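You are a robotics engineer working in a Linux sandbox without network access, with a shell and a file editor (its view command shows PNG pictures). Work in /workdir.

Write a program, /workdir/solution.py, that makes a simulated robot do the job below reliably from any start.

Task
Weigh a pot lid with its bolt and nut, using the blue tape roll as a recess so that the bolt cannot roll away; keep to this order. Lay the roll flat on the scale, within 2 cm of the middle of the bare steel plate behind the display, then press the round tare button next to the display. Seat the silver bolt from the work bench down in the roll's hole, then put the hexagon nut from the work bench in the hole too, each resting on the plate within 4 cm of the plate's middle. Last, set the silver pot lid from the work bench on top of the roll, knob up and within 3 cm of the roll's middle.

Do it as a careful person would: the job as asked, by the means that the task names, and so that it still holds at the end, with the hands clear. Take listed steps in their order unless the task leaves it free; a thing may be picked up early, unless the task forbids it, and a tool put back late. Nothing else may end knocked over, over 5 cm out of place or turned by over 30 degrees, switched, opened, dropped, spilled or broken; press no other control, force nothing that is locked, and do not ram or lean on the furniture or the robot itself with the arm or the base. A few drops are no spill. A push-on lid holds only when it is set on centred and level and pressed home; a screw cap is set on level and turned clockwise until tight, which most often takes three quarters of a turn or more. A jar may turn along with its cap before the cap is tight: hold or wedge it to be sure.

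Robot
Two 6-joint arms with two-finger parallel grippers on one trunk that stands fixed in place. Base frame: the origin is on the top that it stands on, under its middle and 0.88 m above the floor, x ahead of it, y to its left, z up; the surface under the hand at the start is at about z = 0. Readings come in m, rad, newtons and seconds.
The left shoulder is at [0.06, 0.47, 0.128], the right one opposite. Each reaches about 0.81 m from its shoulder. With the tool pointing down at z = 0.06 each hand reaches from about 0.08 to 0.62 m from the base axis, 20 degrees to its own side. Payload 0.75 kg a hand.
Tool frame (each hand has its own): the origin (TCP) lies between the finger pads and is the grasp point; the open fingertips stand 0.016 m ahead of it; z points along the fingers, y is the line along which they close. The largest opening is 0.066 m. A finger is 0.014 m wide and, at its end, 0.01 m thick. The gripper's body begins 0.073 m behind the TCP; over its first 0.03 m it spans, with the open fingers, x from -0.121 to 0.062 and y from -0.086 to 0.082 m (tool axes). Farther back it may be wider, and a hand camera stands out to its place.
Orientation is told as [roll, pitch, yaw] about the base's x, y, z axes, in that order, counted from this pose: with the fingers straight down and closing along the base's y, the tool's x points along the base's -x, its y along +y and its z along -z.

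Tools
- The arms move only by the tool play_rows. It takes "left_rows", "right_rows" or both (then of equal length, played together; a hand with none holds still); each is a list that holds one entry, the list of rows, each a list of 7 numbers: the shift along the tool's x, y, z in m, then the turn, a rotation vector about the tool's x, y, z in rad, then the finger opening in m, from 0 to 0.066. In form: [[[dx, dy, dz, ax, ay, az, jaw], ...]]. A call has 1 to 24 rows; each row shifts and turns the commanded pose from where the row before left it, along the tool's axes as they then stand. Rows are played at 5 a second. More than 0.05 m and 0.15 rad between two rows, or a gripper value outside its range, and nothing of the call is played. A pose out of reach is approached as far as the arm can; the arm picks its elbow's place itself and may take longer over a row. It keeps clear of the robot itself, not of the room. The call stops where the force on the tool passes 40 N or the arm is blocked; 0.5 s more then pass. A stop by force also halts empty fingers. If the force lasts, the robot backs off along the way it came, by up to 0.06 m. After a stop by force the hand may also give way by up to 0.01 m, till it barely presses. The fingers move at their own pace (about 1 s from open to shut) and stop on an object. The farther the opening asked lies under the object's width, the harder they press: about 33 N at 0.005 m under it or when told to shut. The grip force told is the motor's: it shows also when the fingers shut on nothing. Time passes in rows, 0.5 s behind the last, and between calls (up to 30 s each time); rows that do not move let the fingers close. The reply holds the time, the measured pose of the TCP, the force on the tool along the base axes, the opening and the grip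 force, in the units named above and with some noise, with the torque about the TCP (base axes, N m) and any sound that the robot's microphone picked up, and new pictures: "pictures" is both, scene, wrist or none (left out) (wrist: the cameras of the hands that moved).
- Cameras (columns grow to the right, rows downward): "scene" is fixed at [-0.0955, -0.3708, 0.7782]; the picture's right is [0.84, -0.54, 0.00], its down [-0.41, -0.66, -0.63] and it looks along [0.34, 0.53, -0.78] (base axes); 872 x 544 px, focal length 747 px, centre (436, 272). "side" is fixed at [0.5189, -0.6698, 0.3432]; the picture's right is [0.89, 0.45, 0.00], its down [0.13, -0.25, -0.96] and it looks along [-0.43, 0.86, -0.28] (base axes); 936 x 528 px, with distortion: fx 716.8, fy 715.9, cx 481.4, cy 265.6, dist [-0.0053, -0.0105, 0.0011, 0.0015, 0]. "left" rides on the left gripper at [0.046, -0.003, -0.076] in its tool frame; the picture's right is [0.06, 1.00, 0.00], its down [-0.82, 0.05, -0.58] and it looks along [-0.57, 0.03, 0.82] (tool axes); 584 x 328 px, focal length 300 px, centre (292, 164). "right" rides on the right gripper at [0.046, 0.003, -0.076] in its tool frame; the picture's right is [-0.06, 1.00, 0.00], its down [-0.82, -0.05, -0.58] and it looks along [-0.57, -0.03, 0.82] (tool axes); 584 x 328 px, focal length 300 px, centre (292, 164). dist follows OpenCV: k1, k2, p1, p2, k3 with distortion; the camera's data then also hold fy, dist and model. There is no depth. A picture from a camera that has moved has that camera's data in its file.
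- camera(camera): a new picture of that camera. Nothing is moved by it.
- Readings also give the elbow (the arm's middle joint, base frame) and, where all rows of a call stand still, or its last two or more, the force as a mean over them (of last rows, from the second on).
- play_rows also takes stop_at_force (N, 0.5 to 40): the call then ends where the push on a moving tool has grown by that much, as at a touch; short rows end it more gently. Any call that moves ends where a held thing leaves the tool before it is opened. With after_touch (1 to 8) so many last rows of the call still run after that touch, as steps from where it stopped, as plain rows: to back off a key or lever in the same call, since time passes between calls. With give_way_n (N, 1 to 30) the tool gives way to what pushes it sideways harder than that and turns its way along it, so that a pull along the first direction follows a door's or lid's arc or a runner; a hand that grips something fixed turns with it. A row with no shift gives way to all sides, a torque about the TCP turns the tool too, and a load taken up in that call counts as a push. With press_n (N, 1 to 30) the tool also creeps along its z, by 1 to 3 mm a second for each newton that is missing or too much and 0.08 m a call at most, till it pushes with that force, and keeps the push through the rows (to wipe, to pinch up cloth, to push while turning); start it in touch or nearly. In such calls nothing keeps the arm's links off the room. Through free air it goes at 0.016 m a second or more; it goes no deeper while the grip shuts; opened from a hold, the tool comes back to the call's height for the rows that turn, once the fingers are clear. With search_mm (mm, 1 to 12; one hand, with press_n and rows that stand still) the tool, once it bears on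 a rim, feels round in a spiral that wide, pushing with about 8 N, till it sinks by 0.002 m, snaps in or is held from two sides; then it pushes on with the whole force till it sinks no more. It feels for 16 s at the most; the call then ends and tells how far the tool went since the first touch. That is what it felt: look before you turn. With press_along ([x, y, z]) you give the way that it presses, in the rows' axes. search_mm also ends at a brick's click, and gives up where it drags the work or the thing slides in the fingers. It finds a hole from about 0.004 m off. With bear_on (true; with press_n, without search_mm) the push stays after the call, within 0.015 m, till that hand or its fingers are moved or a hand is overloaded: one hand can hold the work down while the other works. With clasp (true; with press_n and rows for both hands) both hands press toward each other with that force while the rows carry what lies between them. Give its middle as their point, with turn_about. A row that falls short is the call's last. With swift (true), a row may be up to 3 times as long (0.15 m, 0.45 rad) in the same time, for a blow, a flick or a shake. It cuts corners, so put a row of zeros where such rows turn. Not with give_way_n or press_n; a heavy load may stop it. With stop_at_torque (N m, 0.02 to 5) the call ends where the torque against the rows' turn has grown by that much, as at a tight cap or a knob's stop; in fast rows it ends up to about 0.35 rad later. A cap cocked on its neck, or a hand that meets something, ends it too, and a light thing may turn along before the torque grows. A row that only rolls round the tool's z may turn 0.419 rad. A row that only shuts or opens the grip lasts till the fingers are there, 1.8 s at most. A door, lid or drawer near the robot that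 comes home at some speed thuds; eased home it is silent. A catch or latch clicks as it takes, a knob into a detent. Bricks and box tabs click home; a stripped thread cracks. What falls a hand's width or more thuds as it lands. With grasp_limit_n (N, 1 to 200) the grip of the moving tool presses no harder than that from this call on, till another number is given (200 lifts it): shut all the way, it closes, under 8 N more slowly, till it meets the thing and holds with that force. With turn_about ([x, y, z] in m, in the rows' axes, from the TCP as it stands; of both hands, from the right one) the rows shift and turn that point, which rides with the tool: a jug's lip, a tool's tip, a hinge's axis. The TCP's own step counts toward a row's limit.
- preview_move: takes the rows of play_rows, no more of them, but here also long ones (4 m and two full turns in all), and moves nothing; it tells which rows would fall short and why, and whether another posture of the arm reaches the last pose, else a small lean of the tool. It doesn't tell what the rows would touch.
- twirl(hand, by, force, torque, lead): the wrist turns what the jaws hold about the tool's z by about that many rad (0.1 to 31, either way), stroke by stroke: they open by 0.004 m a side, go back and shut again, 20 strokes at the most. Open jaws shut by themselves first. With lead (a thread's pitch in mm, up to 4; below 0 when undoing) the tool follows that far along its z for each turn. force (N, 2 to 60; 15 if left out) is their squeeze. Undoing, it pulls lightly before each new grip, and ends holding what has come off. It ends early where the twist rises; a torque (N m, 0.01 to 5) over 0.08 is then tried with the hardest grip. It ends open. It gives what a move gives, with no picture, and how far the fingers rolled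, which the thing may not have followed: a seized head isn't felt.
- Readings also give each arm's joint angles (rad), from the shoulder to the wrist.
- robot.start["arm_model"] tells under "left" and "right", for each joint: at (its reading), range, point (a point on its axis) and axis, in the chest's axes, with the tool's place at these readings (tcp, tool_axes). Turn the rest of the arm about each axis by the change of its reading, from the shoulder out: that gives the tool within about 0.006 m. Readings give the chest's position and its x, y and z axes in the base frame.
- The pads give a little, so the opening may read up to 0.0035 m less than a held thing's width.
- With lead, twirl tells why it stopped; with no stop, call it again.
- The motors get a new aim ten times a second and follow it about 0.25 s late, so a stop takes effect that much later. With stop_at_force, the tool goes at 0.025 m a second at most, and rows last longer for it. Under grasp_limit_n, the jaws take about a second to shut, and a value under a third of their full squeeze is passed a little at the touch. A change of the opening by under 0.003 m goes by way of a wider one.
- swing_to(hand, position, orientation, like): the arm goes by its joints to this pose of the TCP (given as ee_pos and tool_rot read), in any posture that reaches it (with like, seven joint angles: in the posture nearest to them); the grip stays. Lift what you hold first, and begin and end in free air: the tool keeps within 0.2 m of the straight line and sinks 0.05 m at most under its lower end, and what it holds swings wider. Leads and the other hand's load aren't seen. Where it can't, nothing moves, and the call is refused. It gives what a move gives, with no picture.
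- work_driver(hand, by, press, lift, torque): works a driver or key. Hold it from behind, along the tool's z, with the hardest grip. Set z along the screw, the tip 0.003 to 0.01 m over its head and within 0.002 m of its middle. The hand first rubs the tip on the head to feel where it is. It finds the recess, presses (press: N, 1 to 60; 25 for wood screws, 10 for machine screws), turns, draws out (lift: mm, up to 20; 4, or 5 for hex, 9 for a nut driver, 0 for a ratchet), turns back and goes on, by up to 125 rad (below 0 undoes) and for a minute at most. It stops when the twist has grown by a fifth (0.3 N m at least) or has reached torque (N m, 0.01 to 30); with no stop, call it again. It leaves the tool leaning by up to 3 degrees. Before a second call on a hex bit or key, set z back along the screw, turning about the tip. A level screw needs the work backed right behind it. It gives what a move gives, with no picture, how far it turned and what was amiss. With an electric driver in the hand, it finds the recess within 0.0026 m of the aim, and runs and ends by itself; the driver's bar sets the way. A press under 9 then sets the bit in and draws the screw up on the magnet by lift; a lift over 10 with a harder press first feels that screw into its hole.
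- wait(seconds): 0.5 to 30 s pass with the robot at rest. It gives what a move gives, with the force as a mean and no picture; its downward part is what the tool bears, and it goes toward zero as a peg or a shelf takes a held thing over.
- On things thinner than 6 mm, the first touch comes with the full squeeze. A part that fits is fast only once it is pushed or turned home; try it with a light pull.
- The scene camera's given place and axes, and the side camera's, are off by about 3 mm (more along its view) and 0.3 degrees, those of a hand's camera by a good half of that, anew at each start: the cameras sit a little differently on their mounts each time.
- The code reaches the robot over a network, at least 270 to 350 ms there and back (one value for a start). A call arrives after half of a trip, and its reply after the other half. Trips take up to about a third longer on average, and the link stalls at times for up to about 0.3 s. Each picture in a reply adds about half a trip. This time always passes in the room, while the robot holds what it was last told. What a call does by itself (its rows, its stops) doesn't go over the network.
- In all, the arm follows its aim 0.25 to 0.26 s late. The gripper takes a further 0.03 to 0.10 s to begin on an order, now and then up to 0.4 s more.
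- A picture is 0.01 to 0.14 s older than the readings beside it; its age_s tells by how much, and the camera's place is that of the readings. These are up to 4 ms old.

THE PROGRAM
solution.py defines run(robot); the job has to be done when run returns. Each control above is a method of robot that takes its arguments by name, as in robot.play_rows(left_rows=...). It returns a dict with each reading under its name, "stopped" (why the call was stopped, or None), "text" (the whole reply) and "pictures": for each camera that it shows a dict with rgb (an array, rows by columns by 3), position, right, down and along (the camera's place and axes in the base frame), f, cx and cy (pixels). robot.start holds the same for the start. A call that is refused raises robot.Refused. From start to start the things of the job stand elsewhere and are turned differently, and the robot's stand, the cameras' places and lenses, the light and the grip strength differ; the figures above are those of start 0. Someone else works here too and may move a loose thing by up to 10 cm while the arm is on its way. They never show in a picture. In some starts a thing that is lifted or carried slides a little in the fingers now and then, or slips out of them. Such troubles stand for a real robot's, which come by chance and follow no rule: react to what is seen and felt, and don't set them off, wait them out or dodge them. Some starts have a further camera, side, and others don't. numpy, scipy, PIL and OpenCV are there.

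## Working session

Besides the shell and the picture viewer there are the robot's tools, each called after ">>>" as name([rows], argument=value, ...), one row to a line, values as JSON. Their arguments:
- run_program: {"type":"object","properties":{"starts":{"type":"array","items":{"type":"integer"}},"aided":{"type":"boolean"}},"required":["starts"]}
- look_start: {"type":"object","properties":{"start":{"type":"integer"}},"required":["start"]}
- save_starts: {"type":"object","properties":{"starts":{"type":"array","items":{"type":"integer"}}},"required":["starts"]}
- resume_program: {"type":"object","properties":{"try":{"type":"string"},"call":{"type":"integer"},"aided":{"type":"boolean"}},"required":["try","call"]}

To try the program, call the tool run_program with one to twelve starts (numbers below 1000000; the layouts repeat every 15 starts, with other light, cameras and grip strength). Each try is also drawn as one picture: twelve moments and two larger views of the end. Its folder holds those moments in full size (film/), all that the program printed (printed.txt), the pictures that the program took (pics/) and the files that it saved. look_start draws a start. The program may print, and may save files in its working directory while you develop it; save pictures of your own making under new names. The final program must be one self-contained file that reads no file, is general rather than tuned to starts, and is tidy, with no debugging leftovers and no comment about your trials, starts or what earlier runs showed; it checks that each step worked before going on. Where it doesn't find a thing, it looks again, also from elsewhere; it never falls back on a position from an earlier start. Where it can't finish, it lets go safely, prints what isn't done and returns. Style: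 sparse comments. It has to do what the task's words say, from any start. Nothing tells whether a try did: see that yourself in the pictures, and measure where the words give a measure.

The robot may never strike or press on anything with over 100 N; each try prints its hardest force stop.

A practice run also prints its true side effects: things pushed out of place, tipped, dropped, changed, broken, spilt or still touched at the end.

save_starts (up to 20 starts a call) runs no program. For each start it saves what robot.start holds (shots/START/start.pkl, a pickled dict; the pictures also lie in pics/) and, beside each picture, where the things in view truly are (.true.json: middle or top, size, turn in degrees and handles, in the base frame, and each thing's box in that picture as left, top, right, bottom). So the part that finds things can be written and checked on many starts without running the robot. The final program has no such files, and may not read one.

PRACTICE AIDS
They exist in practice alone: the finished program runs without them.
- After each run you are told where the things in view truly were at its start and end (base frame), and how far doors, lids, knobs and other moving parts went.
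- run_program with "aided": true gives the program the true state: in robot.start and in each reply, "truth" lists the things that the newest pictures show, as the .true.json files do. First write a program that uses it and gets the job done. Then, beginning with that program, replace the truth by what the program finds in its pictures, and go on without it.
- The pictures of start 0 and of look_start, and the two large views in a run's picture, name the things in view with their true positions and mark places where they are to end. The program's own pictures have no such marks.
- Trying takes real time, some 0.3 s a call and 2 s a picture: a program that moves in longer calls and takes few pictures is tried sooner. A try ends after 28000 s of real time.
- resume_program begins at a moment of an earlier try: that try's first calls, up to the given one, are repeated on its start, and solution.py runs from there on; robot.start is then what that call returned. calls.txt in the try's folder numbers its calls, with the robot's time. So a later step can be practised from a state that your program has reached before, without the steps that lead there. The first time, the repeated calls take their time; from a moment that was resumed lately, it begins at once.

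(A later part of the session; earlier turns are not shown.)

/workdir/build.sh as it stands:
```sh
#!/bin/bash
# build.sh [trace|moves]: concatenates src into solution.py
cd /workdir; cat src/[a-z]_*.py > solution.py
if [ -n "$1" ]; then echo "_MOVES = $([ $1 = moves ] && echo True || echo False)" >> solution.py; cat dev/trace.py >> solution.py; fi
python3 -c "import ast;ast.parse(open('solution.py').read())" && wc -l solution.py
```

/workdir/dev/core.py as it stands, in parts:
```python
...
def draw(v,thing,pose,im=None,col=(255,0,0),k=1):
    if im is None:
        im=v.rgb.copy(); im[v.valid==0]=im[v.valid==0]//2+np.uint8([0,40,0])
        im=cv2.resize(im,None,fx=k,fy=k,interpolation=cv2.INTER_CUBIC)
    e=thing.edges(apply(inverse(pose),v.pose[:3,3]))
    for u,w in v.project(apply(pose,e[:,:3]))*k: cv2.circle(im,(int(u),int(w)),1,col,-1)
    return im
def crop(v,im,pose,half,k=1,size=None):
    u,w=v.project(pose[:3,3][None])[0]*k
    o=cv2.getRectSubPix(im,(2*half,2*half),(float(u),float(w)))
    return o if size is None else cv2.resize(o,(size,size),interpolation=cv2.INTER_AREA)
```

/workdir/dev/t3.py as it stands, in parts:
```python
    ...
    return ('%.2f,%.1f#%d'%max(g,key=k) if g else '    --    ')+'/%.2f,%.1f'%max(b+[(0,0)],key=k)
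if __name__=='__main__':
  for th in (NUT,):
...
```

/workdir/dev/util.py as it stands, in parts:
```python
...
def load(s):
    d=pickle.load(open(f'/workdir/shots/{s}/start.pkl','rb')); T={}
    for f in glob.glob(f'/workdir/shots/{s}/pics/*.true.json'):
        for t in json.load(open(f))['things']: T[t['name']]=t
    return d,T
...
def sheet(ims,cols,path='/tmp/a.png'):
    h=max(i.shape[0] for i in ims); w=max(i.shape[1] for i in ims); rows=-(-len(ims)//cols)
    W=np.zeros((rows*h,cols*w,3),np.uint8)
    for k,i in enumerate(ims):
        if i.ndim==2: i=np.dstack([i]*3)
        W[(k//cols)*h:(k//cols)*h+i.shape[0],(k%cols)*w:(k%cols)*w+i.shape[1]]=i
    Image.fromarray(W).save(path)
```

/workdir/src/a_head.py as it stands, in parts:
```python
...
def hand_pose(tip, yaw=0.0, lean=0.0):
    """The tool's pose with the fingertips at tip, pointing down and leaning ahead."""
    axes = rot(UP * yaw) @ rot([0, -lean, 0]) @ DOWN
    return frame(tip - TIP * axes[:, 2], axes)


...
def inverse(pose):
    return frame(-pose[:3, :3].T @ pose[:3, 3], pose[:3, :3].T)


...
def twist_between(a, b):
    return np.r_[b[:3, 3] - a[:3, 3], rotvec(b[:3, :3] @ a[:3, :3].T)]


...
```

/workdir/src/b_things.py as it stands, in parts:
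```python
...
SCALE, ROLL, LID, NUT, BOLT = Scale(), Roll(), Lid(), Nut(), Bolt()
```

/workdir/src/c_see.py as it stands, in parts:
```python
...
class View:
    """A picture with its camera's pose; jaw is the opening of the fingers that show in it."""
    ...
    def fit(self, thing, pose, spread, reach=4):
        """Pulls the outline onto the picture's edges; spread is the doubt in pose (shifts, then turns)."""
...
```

```bash
cd /workdir
head -150 runs/005_start0/printed.txt | cut -c1-190
```

```text
4 matches V0 scale (0.03 0.45 -0.56) (0) 8 -> (M([307.3 16.5 1.2 y-0 t0] s0.92 v1.00 l1.00) M([344.4 16.9 -0.0 y180 t0] s0.61 v1.00 l1.00) M([320.3 16.7 0.7 y180 t0] s0.56 v1.00 l1.00)) true
4 matches V1 scale (0.03 0.45 -0.56) (0) 8 -> (M([307.1 20.7 -0.4 y-0 t0] s0.73 v1.00 l1.00) M([350.5 36.5 -0.2 y-90 t0] s0.54 v1.00 l1.00) M([338.5 18.7 0.5 y-180 t0] s0.54 v1.00 l1.00)) tr
4 survey scale (V0 V1) -> (M([307.3 16.5 1.2 y-0 t0] s0.92 v1.00 l1.00) M([307.1 20.7 -0.4 y-0 t0] s0.73 v1.00 l1.00) M([344.4 16.9 -0.0 y180 t0] s0.61 v1.00 l1.00)) true [305.0 19.0 0.0 y0 
4 matches V0 roll (0.03 0.45 -0.56) (0) 8 -> (M([343.0 -160.8 0.1 y-0 t0] s0.96 v1.00 l1.00) M([331.3 -167.4 -0.9 y-0 t0] s0.35 v1.00 l1.00) M([327.8 -158.0 0.2 y0 t0] s0.33 v1.00 l1.00)) tr
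4 matches V1 roll (0.03 0.45 -0.56) (0) 8 -> (M([342.5 -158.0 -0.4 y0 t0] s0.84 v1.00 l1.00) M([265.4 537.3 -0.0 y-0 t0] s0.63 v1.00 l0.00) M([265.9 526.6 2.4 y-0 t0] s0.58 v1.00 l0.00)) tru
4 survey roll (V0 V1) -> (M([343.0 -160.8 0.1 y-0 t0] s0.96 v1.00 l1.00) M([342.5 -158.0 -0.4 y0 t0] s0.84 v1.00 l1.00) M([331.3 -167.4 -0.9 y-0 t0] s0.35 v1.00 l1.00)) true [340.0 -160.0 0.
4 matches V0 lid (0.03 0.45 -0.56) (0) 8 -> (M([354.7 219.6 1.1 y0 t0] s0.78 v1.00 l1.00) M([349.0 215.0 1.1 y-0 t0] s0.42 v1.00 l1.00) M([336.0 198.2 -0.2 y0 t0] s0.31 v1.00 l1.00)) true [3
4 matches V1 lid (0.03 0.45 -0.56) (0) 8 -> (M([349.9 235.5 -2.1 y-0 t0] s0.67 v1.00 l1.00) M([350.9 230.8 -0.4 y-0 t0] s0.67 v1.00 l1.00) M([360.9 221.9 0.2 y0 t0] s0.38 v1.00 l1.00)) true 
4 survey lid (V0 V1) -> (M([354.7 219.6 1.1 y0 t0] s0.78 v1.00 l1.00) M([349.9 235.5 -2.1 y-0 t0] s0.67 v1.00 l1.00) M([350.9 230.8 -0.4 y-0 t0] s0.67 v1.00 l1.00)) true [350.0 220.0 0.0 y-9
5   move [222.9 43.1 224.0 y-16 lean0] -> None err [-0.5  0.7 -2.4  5.1 11.   3.6]
6   look V2 calibrate:
   cal 0.96 seen 0.65 off [-23.  -8.   1. -50.  66.  17.] -> [ 12.   8.   3. -76.   3. -11.]
7   move [273.4 84.8 196.7 y-61 lean0] -> None err [ 1.1 -0.  -3.   5.9 -1.3  1.7]
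8   look V3 calibrate:
   cal 0.83 seen 0.64 off [-1.  1.  1. -4. -2.  3.] -> [ 15.  10.   1. -78.   5.  -8.]
9   move [329.0 76.6 169.4 y-107 lean0] -> None err [ 1.6 -1.5  1.3 -2.7 -2.3 -0.4]
10   look V4 calibrate:
   cal 0.89 seen 0.50 off [ 0.  1. -1. -2.  6. -3.] -> [ 17.   8.   4. -78.   5.  -5.]
11   move [268.8 50.9 170.0 y-38 lean0] -> None err [-1.2 -0.5  0.3 -5.7 -3.3 -1.5]
12   move [268.8 50.9 142.1 y-38 lean0] -> None err [ 0.1  0.2  3.4 -3.2 -1.  -2.3]
13   look V5 calibrate:
   cal 0.88 seen 0.58 off [-0. -0. -0.  2. -4.  3.] -> [ 16.   8.   4. -77.   6.  -6.]
14   move [269.1 51.3 170.0 y-39 lean0] 0.012 -> None err [-0.6  2.8 -2.6  8.7  3.6 -1.1]
15   move [301.6 59.6 170.0 y-79 lean0] -> None err [-1.4 -0.1  0.2  2.  -6.6  0.7]
16   move [301.6 59.6 123.9 y-79 lean0] -> None err [ 0.6 -0.6 -1.4  1.7 -1.2 -2.4]
17   look V6 calibrate:
   cal 0.83 seen 0.43 off [-0. -0. -0.  5.  2.  0.] -> [ 15.   7.   5. -76.   4.  -8.]
18   move [302.2 59.5 170.0 y-79 lean0] 0.012 -> None err [ 1.   0.7 -0.7 -2.5  1.6  1.9]
20   move [223.5 -13.1 225.2 y17 lean0] -> None err [ 0.2 -0.8 -3.3 -2.3 -2.8 -0.6]
21   look V7 calibrate:
   cal 0.96 seen 0.69 off [-12.  14.   5.  23.   3.  39.] -> [-17.   4.   7. -11.   9.  20.]
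22   move [275.7 -53.3 197.9 y63 lean0] -> None err [ 0.6 -0.4 -1.9 -1.5  7.  -4.2]
23   look V8 calibrate:
   cal 0.76 seen 0.71 off [ 1. -3.  1.  2. -4. -3.] -> [-11.   5.   5. -11.  16.  26.]
24   move [331.4 -43.1 170.6 y109 lean0] -> None err [-0.2  0.9  0.7 -5.6  0.9  1.9]
25   look V9 calibrate:
   cal 0.89 seen 0.52 off [ 1. -0.  0.  1.  6.  5.] -> [ -9.   4.   7. -12.  14.  29.]
26   move [269.8 -19.6 170.0 y40 lean0] -> None err [ 0.6 -0.6 -0.2 -0.5  2.8 -0.4]
27   move [269.8 -19.6 143.3 y40 lean0] -> None err [-1.4  0.2 -0.7  1.5  0.4 -0.2]
28   look V10 calibrate:
   cal 0.84 seen 0.49 off [-0. -1. -0. -5. -6. -4.] -> [ -9.   5.   3. -12.  18.  28.]
29   move [268.8 -19.4 170.0 y40 lean0] 0.012 -> None err [ 0.1  0.1  1.1  1.3 -1.5 -1.1]
30   move [303.3 -27.2 170.0 y80 lean0] -> None err [ 0.6  1.4 -1.3 -0.4  1.3 -0.8]
31   move [303.3 -27.2 125.1 y80 lean0] -> None err [-0.2 -0.2 -2.6 -4.4  1.9 -0.1]
32   look V11 calibrate:
   cal 0.83 seen 0.42 off [ 0. -1.  1. -9.  7.  5.] -> [ -9.   7.   0. -11.  17.  29.]
33   move [313.3 -198.4 134.2 y48 lean0] -> None err [ 2.   0.7  2.4  5.3 -4.   4.1]
33   grip 0.066 -> None at [315.3 -197.7 136.6 y48 lean0] o66.0
34   look V12 put:roll/find:roll/inspect:roll
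34 matches V12 roll (0.223 0.463 -0.2808) (0) -> (M([341.3 -163.6 0.5 y0 t0] s0.98 v0.99 l1.00) M([338.6 -178.3 0.1 y-0 t0] s0.33 v0.94 l0.96) M([328.5 -177.1 0.6 y0 t0] s0.36 v0.91 l0.12)) 
34 inspect right roll [ 0.343 -0.161  0.   ] -> M([341.3 -163.6 0.5 y0 t0] s0.98 v0.99 l1.00) true [340.0 -160.0 0.0 y-90 t0] t0
34 find roll -> None true [340.0 -160.0 0.0 y-90 t0] t0
34 plan roll -> (0.02711 right [-45.4 12.2 21.0 y75 lean0]) true [340.0 -160.0 0.0 y-90 t0] t0
35   move [296.0 -151.4 115.0 y75 lean0] -> None err [-2.  -3.1  0.8 -6.5 -0.7  1.9]
36   move [296.0 -151.4 66.6 y75 lean0] -> None err [-0.2  0.5  0.7 -2.7 -3.   3.4]
36   grip 0.066 -> None at [295.7 -150.9 67.3 y75 lean0] o66.0
37   look V13 put:roll/pick:roll
37 refit V13 roll -> None true [313.0 -186.0 0.0 y-91 t0] t0
37 pick roll !! it is no longer there
roll: it is no longer there
38   grip 0.075 -> None at [295.2 -151.4 66.7 y75 lean0] o66.0
39   move [295.2 -151.4 115.0 y75 lean0] 0.012 -> None err [ 0.7  0.8  1.1  0.6 -0.7  3.5]
40   move [311.6 -201.2 134.7 y47 lean0] -> None err [-2.   2.1 -0.8  5.4  3.5 -2.2]
40   grip 0.066 -> None at [309.6 -199.1 133.8 y47 lean0] o66.0
41   look V14 put:roll/inspect:roll
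41 matches V14 roll (0.2213 0.4613 -0.2836) (0) -> (M([314.3 -189.1 0.5 y0 t0] s0.97 v0.76 l1.00) M([303.8 -199.7 0.0 y0 t0] s0.34 v0.63 l1.00) M([323.3 -201.7 -0.5 y-0 t0] s0.29 v0.74 l0.00
41 inspect right roll [ 0.341 -0.164  0.   ] -> M([314.3 -189.1 0.5 y0 t0] s0.97 v0.76 l1.00) true [313.0 -186.0 0.0 y-91 t0] t0
41 in_place roll -> False true [313.0 -186.0 0.0 y-91 t0] t0
41 plan roll -> (0.01461 right [-45.4 12.2 21.0 y75 lean0]) true [313.0 -186.0 0.0 y-91 t0] t0
42   move [268.9 -176.9 115.0 y75 lean0] -> None err [ 1.5  0.3  1.7  7.2 -5.7 -4.7]
43   move [268.9 -176.9 66.6 y75 lean0] -> None err [-0.8 -0.6 -0.6  1.4 -1.3  5.9]
43   grip 0.066 -> None at [268.1 -177.6 66.0 y75 lean0] o66.0
44   look V15 put:roll/pick:roll
44 refit V15 roll -> [314.3 -189.0 0.1 y0 t0] true [313.0 -186.0 0.0 y-91 t0] t0
45   grip 0.0385 -> None at [267.6 -178.2 63.9 y75 lean0] o38.1
46   move [268.9 -176.8 49.0 y75 lean0] 0.006 0.007 -> None err [-0.   0.3 -0.5 -7.2  7.2  0.4]
47   move [268.9 -176.8 35.0 y75 lean0] 0.006 0.007 -> None err [-0.4  0.3  1.1  6.9 -3.2 -4.2]
48   move [268.9 -176.8 26.0 y75 lean0] 0.006 0.007 -> None err [-0.5 -0.7 -0.6  0.7  0.8  5.1]
49   move [268.9 -176.8 21.0 y75 lean0] 0.006 0.007 -> None err [ 0.7 -1.  -1.  -2.8 -1.4  5.1]
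50   grip 0 -> None at [269.8 -178.1 19.5 y75 lean0] o15.1
50 pick roll -> (right [-45.7 11.2 19.5 y75 lean0]) true [314.0 -185.0 0.0 y-90 t0] t0
   STOP 51 stopped in row 7 (right hand): the held thing left the tool; the commanded pose is now the measured one
51 move [269.8 -178.1 84.5 y75 lean0] 0.012 !! it slipped out of the fingers
51 place right roll [-45.7 11.2 19.5 y75 lean0] !! it slipped out of the fingers
roll: it slipped out of the fingers
52   grip 0.009 -> None at [269.5 -178.2 80.7 y75 lean0] o7.9
53   move [269.5 -178.2 115.0 y75 lean0] 0.012 -> None err [-0.2 -0.5  0.   1.7 -0.9 -1.1]
54   move [284.8 -226.8 134.2 y48 lean0] -> None err [ 3.2  0.5  3.1  8.4 -8.2 -6.3]
55   grip 0.066 -> None at [288.4 -227.4 137.1 y47 lean1] o66.0
56   look V16 put:roll/inspect:roll
56 matches V16 roll (0.1943 0.4343 -0.309) (0) -> (M([313.0 -189.8 0.7 y0 t0] s0.98 v0.96 l1.00) M([299.7 -203.0 0.9 y-0 t0] s0.34 v0.89 l0.11) M([319.3 -203.6 0.1 y0 t0] s0.28 v1.00 l0.22))
56 inspect right roll [ 0.314 -0.189  0.   ] -> M([313.0 -189.8 0.7 y0 t0] s0.98 v0.96 l1.00) true [312.0 -187.0 0.0 y-90 t0] t0
56 in_place roll -> False true [312.0 -187.0 0.0 y-90 t0] t0
56 plan roll -> (0.0145 right [-45.4 12.2 21.0 y75 lean0]) true [312.0 -187.0 0.0 y-90 t0] t0
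57   move [267.7 -177.7 115.0 y75 lean0] -> None err [ 0.2 -1.1 -0.2  0.8 -0.1 -4.6]
58   move [267.7 -177.7 66.8 y75 lean0] -> None err [-1.   2.1  0.9 -0.7  1.   3.9]
58   grip 0.066 -> None at [266.7 -175.6 67.7 y75 lean0] o66.0
59   look V17 put:roll/pick:roll
59 refit V17 roll -> [313.3 -189.8 -0.2 y0 t0] true [312.0 -187.0 0.0 y-90 t0] t0
60   grip 0.0385 -> None at [266.1 -176.3 66.3 y75 lean0] o38.2
61   move [267.9 -177.7 49.0 y75 lean0] 0.006 0.007 -> None err [-0.3 -0.5  0.5 -1.3  5.8 -2.6]
62   move [267.9 -177.7 35.0 y75 lean0] 0.006 0.007 -> None err [-0.8 -1.9 -1.1 -2.8 -0.9 -2.2]
63   move [267.9 -177.7 26.0 y75 lean0] 0.006 0.007 -> None err [ 0.1 -0.2  0.3 -0.3 -3.4 -2. ]
64   move [267.9 -177.7 21.0 y75 lean0] 0.006 0.007 -> None err [ 0.1  0.3 -0.2  1.7 -3.8 -1.9]
65   grip 0 -> None at [266.8 -177.3 19.8 y75 lean0] o15.4
65 pick roll -> (right [-45.4 12.2 19.8 y75 lean0]) true [310.0 -186.0 0.0 y-89 t0] t0
66   move [266.8 -177.3 84.8 y75 lean0] 0.012 -> None err [-1.1  0.4 -1.5  3.3  7.4 -1.7]
67   look V18 put:roll/place:roll
68   move [278.3 16.4 84.8 y90 lean0] -> None err [ 0.9 -0.3 -2.7 -7.3  0.4  4.9]
69   look V19 put:roll/place:roll
70   move [278.3 16.4 71.8 y90 lean0] 0.006 0.007 -> None err [ 0.2 -1.5 -0.8 -7.3  0.2 -6.7]
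71   move [278.3 16.4 59.8 y90 lean0] 0.006 0.007 -> None err [-0.3  0.4 -0.3 -0.2 -3.6 -3.3]
72   move [278.3 16.4 50.8 y90 lean0] 0.006 0.007 -> None err [-1.3  1.1  1.4  1.7  2.  15. ]
73   move [278.3 16.4 42.8 y90 lean0] 0.006 0.007 -> None err [-1.5  0.5 -0.4  1.8  0.9  8.2]
77   touch 0.012 0.0025 -> True at [277.3 17.9 37.3 y90 lean0] o15.4
78   look V20 put:roll/place:roll
79   grip 0.0354 -> None at [277.6 17.7 37.2 y90 lean0] o35.4
80   move [277.6 17.7 115.0 y90 lean0] 0.012 -> None err [ 0.8  0.2 -1.  -0.2 -0.5 -6.4]
80 place right roll [-45.4 12.2 19.8 y75 lean0] -> None true [320.0 20.0 18.0 y-74 t0] t0
81   move [305.4 -27.2 152.2 y61 lean0] -> None err [-0.   0.5  1.   0.1 -3.5  8.9]
82   grip 0.066 -> None at [305.2 -28.3 152.5 y62 lean0] o66.2
83   look V21 put:roll/inspect:roll
83 matches V21 roll (0.2053 0.4453 -0.1036) (0.018) -> (M([323.7 17.6 18.1 y0 t0] s0.96 v0.96 l1.00) M([324.3 2.7 17.8 y-0 t0] s0.33 v1.00 l1.00) M([308.2 8.2 17.9 y0 t0] s0.30 v0.92 l0.01))
83 inspect right roll [0.325 0.016 0.018] -> M([323.7 17.6 18.1 y0 t0] s0.96 v0.96 l1.00) true [320.0 20.0 18.0 y-74 t0] t0
83 in_place roll -> True true [320.0 20.0 18.0 y-74 t0] t0
83 put roll -> None true [320.0 20.0 18.0 y-74 t0] t0
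84   move [221.6 -38.1 115.0 y75 lean0] -> None err [ 0.2 -2.2  0.1  0.7 -1.1 -8. ]
85   move [221.6 -38.1 87.0 y75 lean0] -> None err [ 0.5  1.9  3.1  5.2 -4.  -3.3]
86   look V22 tare:
87   grip 0 -> None at [221.6 -36.8 88.6 y75 lean0] o0.0
88   move [221.6 -38.1 62.0 y75 lean0] 0.006 0.007 -> None err [-0.5  0.   0.  -2.  -0.  -6.5]
89   move [221.6 -38.1 49.0 y75 lean0] 0.006 0.007 -> None err [-0.8 -0.6  0.3 -0.  -0.2  0.9]
90   move [221.6 -38.1 41.0 y75 lean0] 0.006 0.007 -> None err [ 0.8 -0.2  0.5 -1.4 -1.7  3. ]
   SOUND 95 heard: click
97   touch 0.012 0.004 -> True at [222.5 -38.8 32.7 y75 lean0] o0.0
98   move [222.5 -38.8 87.0 y75 lean0] 0.012 -> None err [-0.5 -0.5 -2.3 -3.7  6.5  0.6]
99   grip 0.066 -> None at [222.8 -38.7 85.8 y75 lean0] o66.3
100   look V23 tare:
100 tare  -> None
101   move [222.9 -38.5 170.0 y75 lean0] 0.012 -> None err [ 0.7  0.9 -0.3 -1.2 -0.2 -0.8]
104 matches V24 bolt (0.03 0.45 -0.56) (0) 8 -> (M([231.4 -145.8 -0.3 y24 t0] s0.69 v1.00 l1.00) M([231.4 -145.8 -0.4 y24 t0] s0.69 v1.00 l1.00) M([226.7 -147.9 -0.3 y23 t0] s0.56 v1.00 l1.0
104 matches V25 bolt (0.03 0.45 -0.56) (0) 8 -> (M([230.7 -144.4 0.7 y23 t0] s0.65 v1.00 l0.52) M([230.7 -144.5 0.7 y23 t0] s0.65 v1.00 l0.52) M([228.9 -139.8 -0.1 y13 t0] s0.48 v1.00 l0.84)
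104 survey bolt (V24 V25) -> (M([231.4 -145.8 -0.3 y24 t0] s0.69 v1.00 l1.00) M([231.4 -145.8 -0.4 y24 t0] s0.69 v1.00 l1.00) M([226.7 -147.9 -0.3 y23 t0] s0.56 v1.00 l1.00)) true [228.0 -14
105   move [217.9 -178.9 115.0 y62 lean0] -> None err [ -1.1  -2.9  -2.9 -11.2   5.   -6.9]
105   grip 0.066 -> None at [216.7 -181.8 112.1 y62 lean1] o66.3
106   look V26 put:bolt/find:bolt/inspect:bolt
106 matches V26 bolt (0.1114 0.3514 -0.2658) (0) -> (M([229.7 -147.5 -0.2 y23 t0] s0.52 v1.00 l1.00) M([232.0 -144.8 0.4 y18 t0] s0.44 v1.00 l1.00) M([230.9 -145.4 -0.4 y-165 t0] s0.41 v1.00
106 inspect right bolt [ 0.231 -0.146 -0.   ] -> M([229.7 -147.5 -0.2 y23 t0] s0.52 v1.00 l1.00) true [228.0 -146.0 0.0 y22 t0] t0
106 find bolt -> None true [228.0 -146.0 0.0 y22 t0] t0
106 plan bolt -> (9.422 right [-5.2 0.0 18.5 y0 lean8]) true [228.0 -146.0 0.0 y22 t0] t0
```

View /workdir/runs/005_start0/film.png

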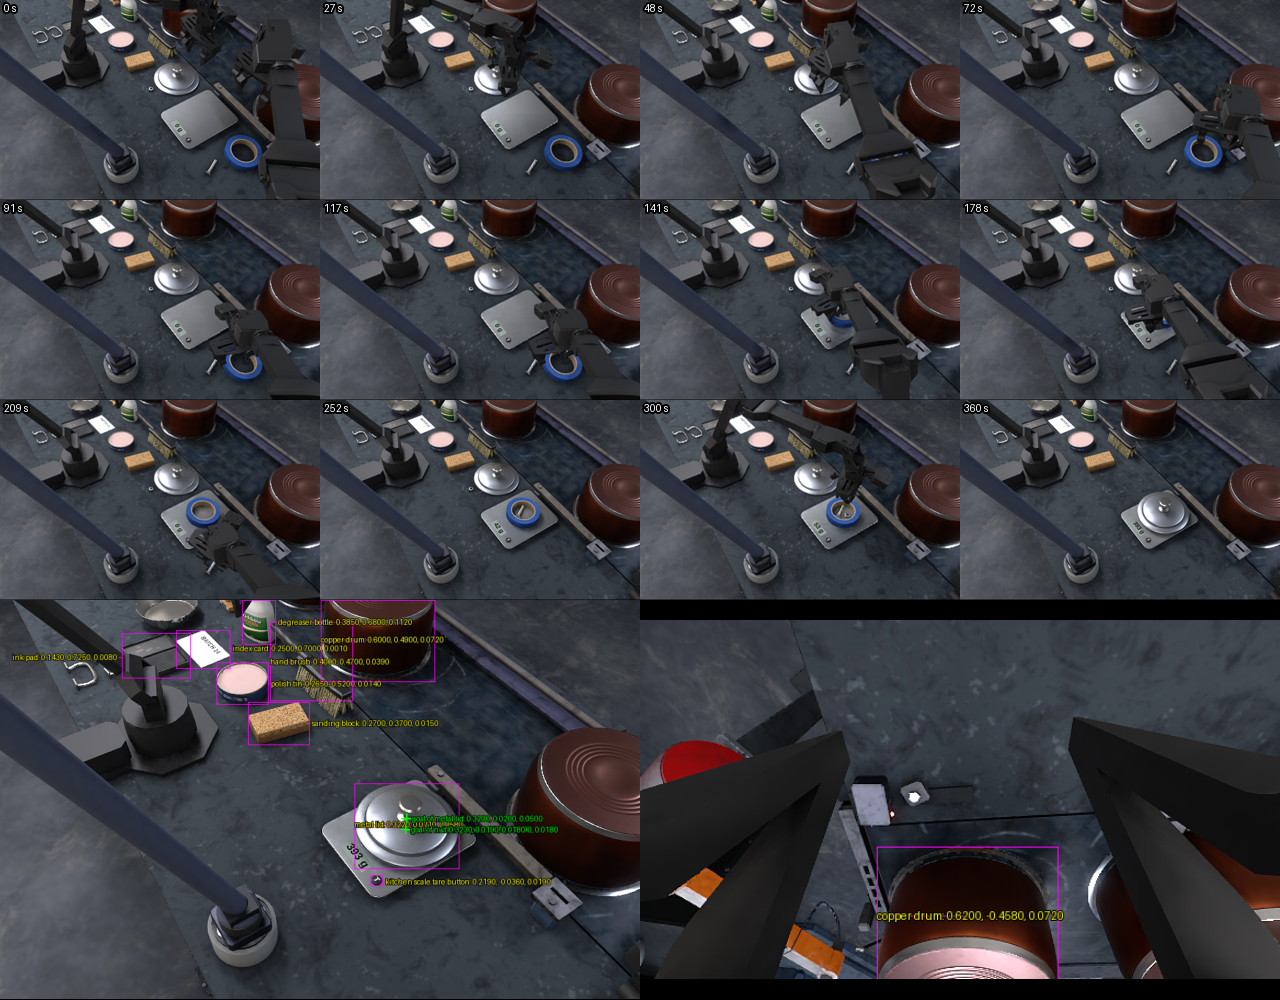

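```bash
cd /workdir && sed -n 151,225p runs/005_start0/printed.txt | cut -c1-200 | grep -v "^[0-9]*   grip 0.066"; cat > dev/views.py <<'E'
from core import *
import glob
def views(run):
    out=[]
    for d in pickle.load(open(glob.glob(f'/workdir/runs/{run}*/views.pkl')[0],'rb')):
        v=View.__new__(View); v.rgb=cv2.imdecode(d['jpg'],1); v.valid=np.unpackbits(d['valid'])[:v.rgb.shape[0]*v.rgb.shape[1]].reshape(v.rgb.shape[:2]).copy()
        v.pose,v.focal,v.centre,v.dist,v.fields,v.d=d['pose'],d['focal'],d['centre'],d['dist'],{},d; out.append(v)
    return out
def label(im,t):
    im=im.copy(); cv2.putText(im,t,(4,im.shape[0]-6),0,.5,(255,255,0),1); return im
if __name__=='__main__':
    import sys
    V=views(sys.argv[1]); ims=[]
    for k in map(int,sys.argv[2].split(',')):
        v=V[k]; im=v.rgb.copy(); c=cv2.findContours(v.valid,cv2.RETR_LIST,cv2.CHAIN_APPROX_NONE)[0]; cv2.drawContours(im,c,-1,(0,160,0),1)
        if im.shape[1]>600: im=cv2.resize(im,(584,int(im.shape[0]*584/im.shape[1])),interpolation=cv2.INTER_AREA)
        ims.append(label(im,'%d %s'%(k,v.d['tag'])))
    sheet(ims,int(sys.argv[3]) if len(sys.argv)>3 else 3)
E
cd dev && python3 views.py 005_start0 19,22,23,28,29,30,31,36,37,38,39,43
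```

```text
107   move [224.9 -149.6 115.0 y23 lean8] -> None err [ 0.   1.2 -0.4  6.7  4.1  5. ]
108   move [224.9 -149.6 63.3 y23 lean8] -> None err [ 0.1 -0.9 -0.3 -2.1  0.2 -0.9]
109   look V27 put:bolt/pick:bolt
109 refit V27 bolt -> [229.6 -149.3 0.2 y22 t0] true [228.0 -146.0 0.0 y22 t0] t0
110   grip 0.0295 -> None at [224.9 -150.8 62.0 y23 lean8] o29.8
111   move [224.8 -151.3 46.5 y22 lean8] 0.006 0.007 -> None err [-0.1 -0.1  0.3 -0.9 -0.  -1.8]
112   move [224.8 -151.3 32.5 y22 lean8] 0.006 0.007 -> None err [-0.   0.4  0.1  1.   0.9 -5.1]
113   move [224.8 -151.3 23.5 y22 lean8] 0.006 0.007 -> None err [-0.1 -0.4 -0.  -6.3 -4.5  2.8]
114   move [224.8 -151.3 18.5 y22 lean8] 0.006 0.007 -> None err [-0.4  0.4  0.   4.1 -0.8  1.6]
115   grip 0 -> None at [224.5 -151.6 17.0 y23 lean8] o8.5
115 pick bolt -> (right [-5.7 -0.0 17.0 y0 lean8]) true [228.0 -147.0 0.0 y22 t0] t0
116   move [224.5 -151.6 82.0 y23 lean8] 0.012 -> None err [1.1 0.7 0.2 1.  1.3 6.4]
117   look V28 put:bolt/place:bolt
118   move [315.6 22.2 82.0 y30 lean8] -> None err [-2.4 -1.2 -4.3 -8.5  1.4 -2. ]
119   look V29 put:bolt/place:bolt
119 refit V29 roll -> [323.8 16.5 17.9 y0 t0] true [320.0 20.0 18.0 y-74 t0] t0
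120   move [315.8 21.1 69.0 y30 lean8] 0.006 0.007 -> None err [-0.2 -2.6 -3.4 -3.1  6.2  0.3]
121   move [315.8 21.1 57.0 y30 lean8] 0.006 0.007 -> None err [ 1.  -0.1 -0.4  0.2  4.7  0.8]
122   move [315.8 21.1 48.0 y30 lean8] 0.006 0.007 -> None err [0.1 0.5 0.6 0.2 4.7 1. ]
123   move [315.8 21.1 40.0 y30 lean8] 0.006 0.007 -> None err [-0.4  0.4 -0.3 -0.3 -3.9  2.6]
128   touch 0.012 0.0025 -> True at [316.7 23.7 34.1 y30 lean9] o8.5
129   look V30 put:bolt/place:bolt
130   grip 0.0175 -> None at [317.1 23.9 34.5 y30 lean9] o17.2
131   move [317.1 23.9 115.0 y30 lean9] 0.012 -> None err [ 1.1  1.4  5.7 10.  -6.7  1.5]
131 place right bolt [-5.7 -0.0 17.0 y0 lean8] -> None true [318.0 30.0 18.0 y29 t0] t0
132   move [307.2 -9.1 124.9 y62 lean0] -> None err [ 0.4  1.5 -0.1 -0.4 -0.1 -0.3]
134   look V31 put:bolt/inspect:bolt
134 matches V31 bolt (0.2007 0.4407 -0.09608) (0.018) -> (M([320.7 89.4 17.9 y1 t0] s0.42 v1.00 l0.63) M([318.5 89.0 18.2 y2 t0] s0.45 v1.00 l0.51) M([321.4 90.3 18.0 y-179 t0] s0.39 v1.00 l0.53)) tru
134 inspect right bolt [0.321 0.024 0.018] -> None true [318.0 30.0 18.0 y29 t0] t0
134 in_place bolt -> True true [318.0 30.0 18.0 y29 t0] t0
134 put bolt -> None true [318.0 30.0 18.0 y29 t0] t0
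135   move [307.2 -9.3 170.0 y62 lean0] 0.012 -> None err [ 0.8  1.  -1.7  2.7 -1.3 -1.6]
138 matches V32 nut (0.03 0.45 -0.56) (0) 8 -> (M([240.8 222.7 0.1 y-1 t0] s0.87 v1.00 l1.00) M([241.0 223.3 -0.4 y-1 t0] s0.86 v1.00 l1.00) M([240.7 222.0 0.8 y42 t0] s0.83 v1.00 l1.00)) true [237.0 
138 matches V33 nut (0.03 0.45 -0.56) (0) 8 -> (M([240.4 227.4 -0.4 y29 t0] s0.64 v1.00 l0.94) M([241.1 222.5 1.0 y9 t0] s0.67 v1.00 l0.88) M([241.0 224.5 0.6 y-1 t0] s0.70 v1.00 l0.73)) true [237.0 2
138 survey nut (V32 V33) -> (M([240.8 222.7 0.1 y-1 t0] s0.87 v1.00 l1.00) M([241.0 223.3 -0.4 y-1 t0] s0.86 v1.00 l1.00) M([240.7 222.0 0.8 y42 t0] s0.83 v1.00 l1.00)) true [237.0 224.0 0.0 y120 t0] 
139   move [222.4 252.8 115.0 y-54 lean0] -> None err [  1.3  -2.8   2.5 -11.4  -9.3  -5.1]
140   look V34 put:nut/find:nut/inspect:nut
140 matches V34 nut (0.1208 0.3608 0.1027) (0) -> (M([239.0 222.4 0.5 y-0 t0] s0.91 v1.00 l1.00) M([241.1 217.4 -0.1 y48 t0] s0.53 v1.00 l0.00) M([241.5 226.5 0.1 y2 t0] s0.50 v1.00 l0.00)) true [237.
140 inspect left nut [0.241 0.223 0.   ] -> M([239.0 222.4 0.5 y-0 t0] s0.91 v1.00 l1.00) true [237.0 224.0 0.0 y120 t0] t0
140 find nut -> None true [237.0 224.0 0.0 y120 t0] t0
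140 plan nut -> (14.65 left [-2.2 0.0 18.5 y0 lean8]) true [237.0 224.0 0.0 y120 t0] t0
141   move [236.7 222.4 115.0 y-0 lean8] -> None err [ 0.6 -0.8  1.7 -5.   7.1 -4.4]
142   move [236.7 222.4 64.1 y-0 lean8] -> None err [-1.5 -0.1  0.4  1.3  2.9  3.9]
143   look V35 put:nut/pick:nut
143 refit V35 nut -> [238.3 223.4 0.6 y-1 t0] true [237.0 224.0 0.0 y120 t0] t0
144   grip 0.032 -> None at [234.6 222.7 63.4 y-0 lean8] o32.0
145   move [236.1 223.4 46.5 y-1 lean8] 0.006 0.007 -> None err [ 1.2  0.1  0.3  0.  -2.3 -8.2]
146   move [236.1 223.4 32.5 y-1 lean8] 0.006 0.007 -> None err [ 0.5 -0.  -0.6  8.2 -1.6 -3.1]
147   move [236.1 223.4 23.5 y-1 lean8] 0.006 0.007 -> None err [ 0.  -0.6  0.3 -5.4 -3.8 -8. ]
148   move [236.1 223.4 18.5 y-1 lean8] 0.006 0.007 -> None err [-0.1  0.2 -0.1 -2.2  3.7  2.8]
149   grip 0 -> None at [235.9 223.8 18.3 y-1 lean8] o15.2
149 pick nut -> (left [-2.4 0.0 18.3 y0 lean8]) true [237.0 225.0 0.0 y120 t0] t0
150   move [235.9 223.8 83.3 y-1 lean8] 0.012 -> None err [-1.2  1.6 -1.4  4.4  4.5  7.9]
151   look V36 put:nut/place:nut
152   move [330.4 10.8 83.3 y-60 lean8] -> None err [-0.5 -0.8 -2.1  7.   4.9  0.3]
153   look V37 put:nut/place:nut
153 refit V37 roll -> [324.2 19.4 17.8 y0 t0] true [320.0 20.0 18.0 y-74 t0] t0
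154   move [330.5 8.6 70.3 y-60 lean8] 0.006 0.007 -> None err [-0.3 -0.4  2.8 -2.5 -0.3 -4.3]
155   move [330.5 8.6 58.3 y-60 lean8] 0.006 0.007 -> None err [ 0.1 -0.  -0.9  3.3  1.7  7.6]
156   move [330.5 8.6 49.3 y-60 lean8] 0.006 0.007 -> None err [-0.7 -0.   0.2 -0.9  2.2 -1.7]
157   move [330.5 8.6 41.3 y-60 lean8] 0.006 0.007 -> None err [-0.1  0.2 -0.   0.7 -0.9  0.4]
161   touch 0.012 0.0025 -> True at [331.0 8.1 36.2 y-60 lean8] o15.2
162   look V38 put:nut/place:nut
163   grip 0.0242 -> None at [330.5 9.0 33.6 y-60 lean8] o24.4
164   move [330.5 9.0 115.0 y-60 lean8] 0.012 -> None err [ 0.8  1.2 -4.2  6.   0.   6. ]
164 place left nut [-2.4 0.0 18.3 y0 lean8] -> None true [329.0 7.0 18.0 y61 t0] t0
165   move [331.3 10.2 115.0 y-60 lean8] 0.012 -> None err [ 0.3 -0.1  0.4 -0.2 -1.4 -0.9]
166   move [316.5 38.2 123.7 y-60 lean0] -> None err [-2.1 -0.3 -3.5  8.5  1.7 -1.6]
168   look V39 put:nut/inspect:nut
168 matches V39 nut (0.2117 0.4517 -0.1135) (0.018) -> (M([332.8 5.8 18.6 y1 t0] s0.90 v1.00 l0.48) M([224.5 -33.5 18.5 y15 t0] s0.65 v1.00 l0.00) M([335.0 10.2 18.0 y9 t0] s0.57 v1.00 l0.00)) true [3
```

View /tmp/a.png

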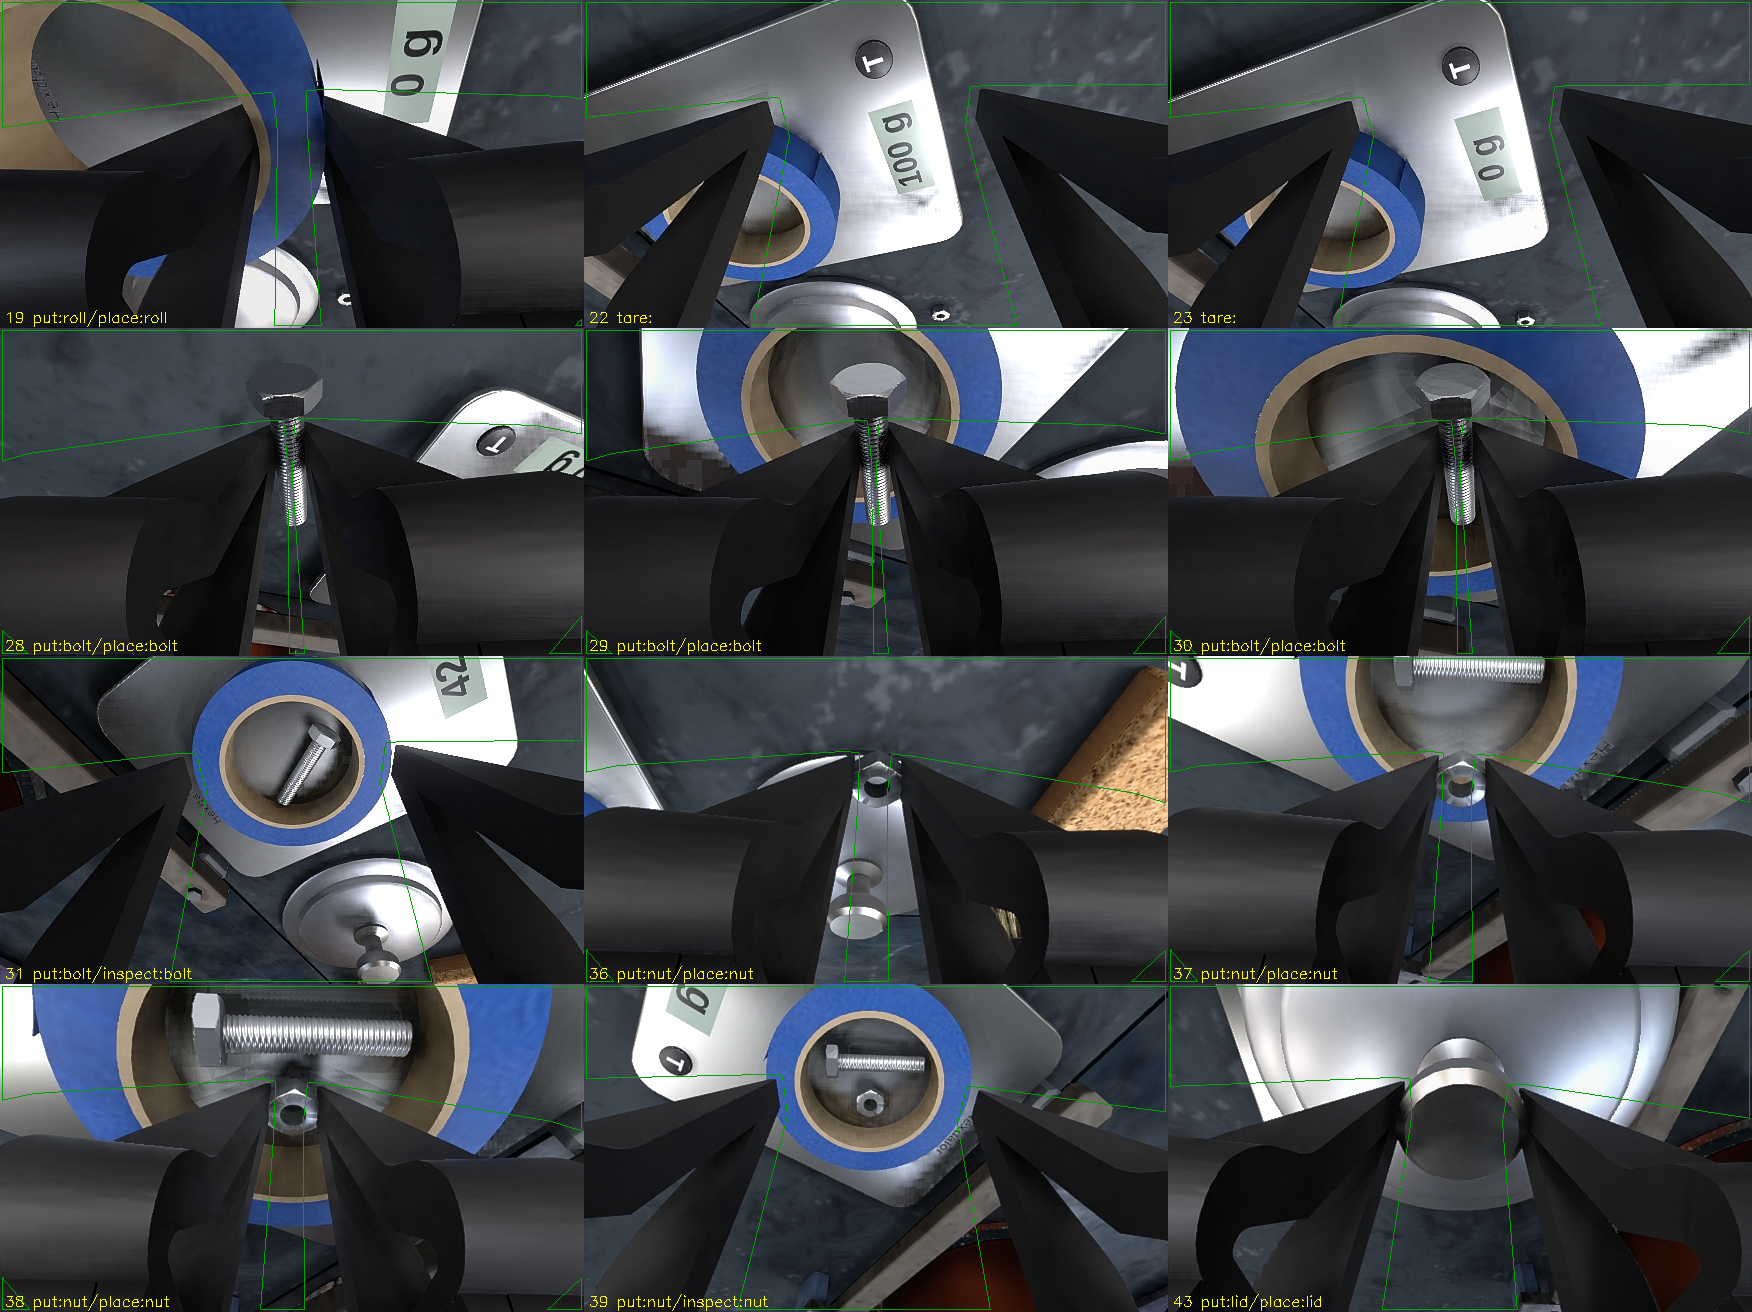

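```bash
cd /workdir/dev && cat > t6.py <<'E'
from views import *
V=views('005_start0'); ims=[]
for k in (26,27,31,38,39):
    v=V[k]; p=v.d['places'].get('bolt') if k!=26 else V[27].d['places']['bolt']
    m=v.fit(BOLT,p,[.004,.004,.002,.006,.006,.15],5); print(k,m.score,m.likeness,m.seen,(m.pose-p)[:3,3].round(4))
    ims.append(crop(v,draw(v,BOLT,m.pose,k=3),m.pose,330 if k==38 else 190,3,400))
v=V[29]; v.valid[2:-2,2:-2]=1; p=v.d['tool']@inverse(hand_pose(np.array([-.0033,0,.0012]),0,np.radians(8)))
m=v.fit(BOLT,p,[.004,.004,.004,.1,.1,.1],5); print(m.score,twist_between(p,m.pose).round(4)); ims.append(crop(v,draw(v,BOLT,m.pose,k=3),m.pose,330,3,400))
sheet(ims,3)
E
python3 t6.py
```

```text
26 0.5286656440648491 1.0 1.0 [ 0.0001  0.0001 -0.0003]
27 0.6382550958426222 0.9902984648747363 0.7654320987654321 [-0.0001 -0.0018  0.0005]
31 0.7197330729305367 0.06946995985575276 1.0 [0.0008 0.0033 0.0006]
38 0.562229632072562 0.6102898828949892 0.9024390243902439 [0.003  0.0011 0.0002]
39 0.656475672453086 0.5358397984218557 1.0 [0.0009 0.0049 0.0002]
0.6890401445633776 [-0.0009 -0.0004  0.0014 -0.      0.0068  0.0135]
```

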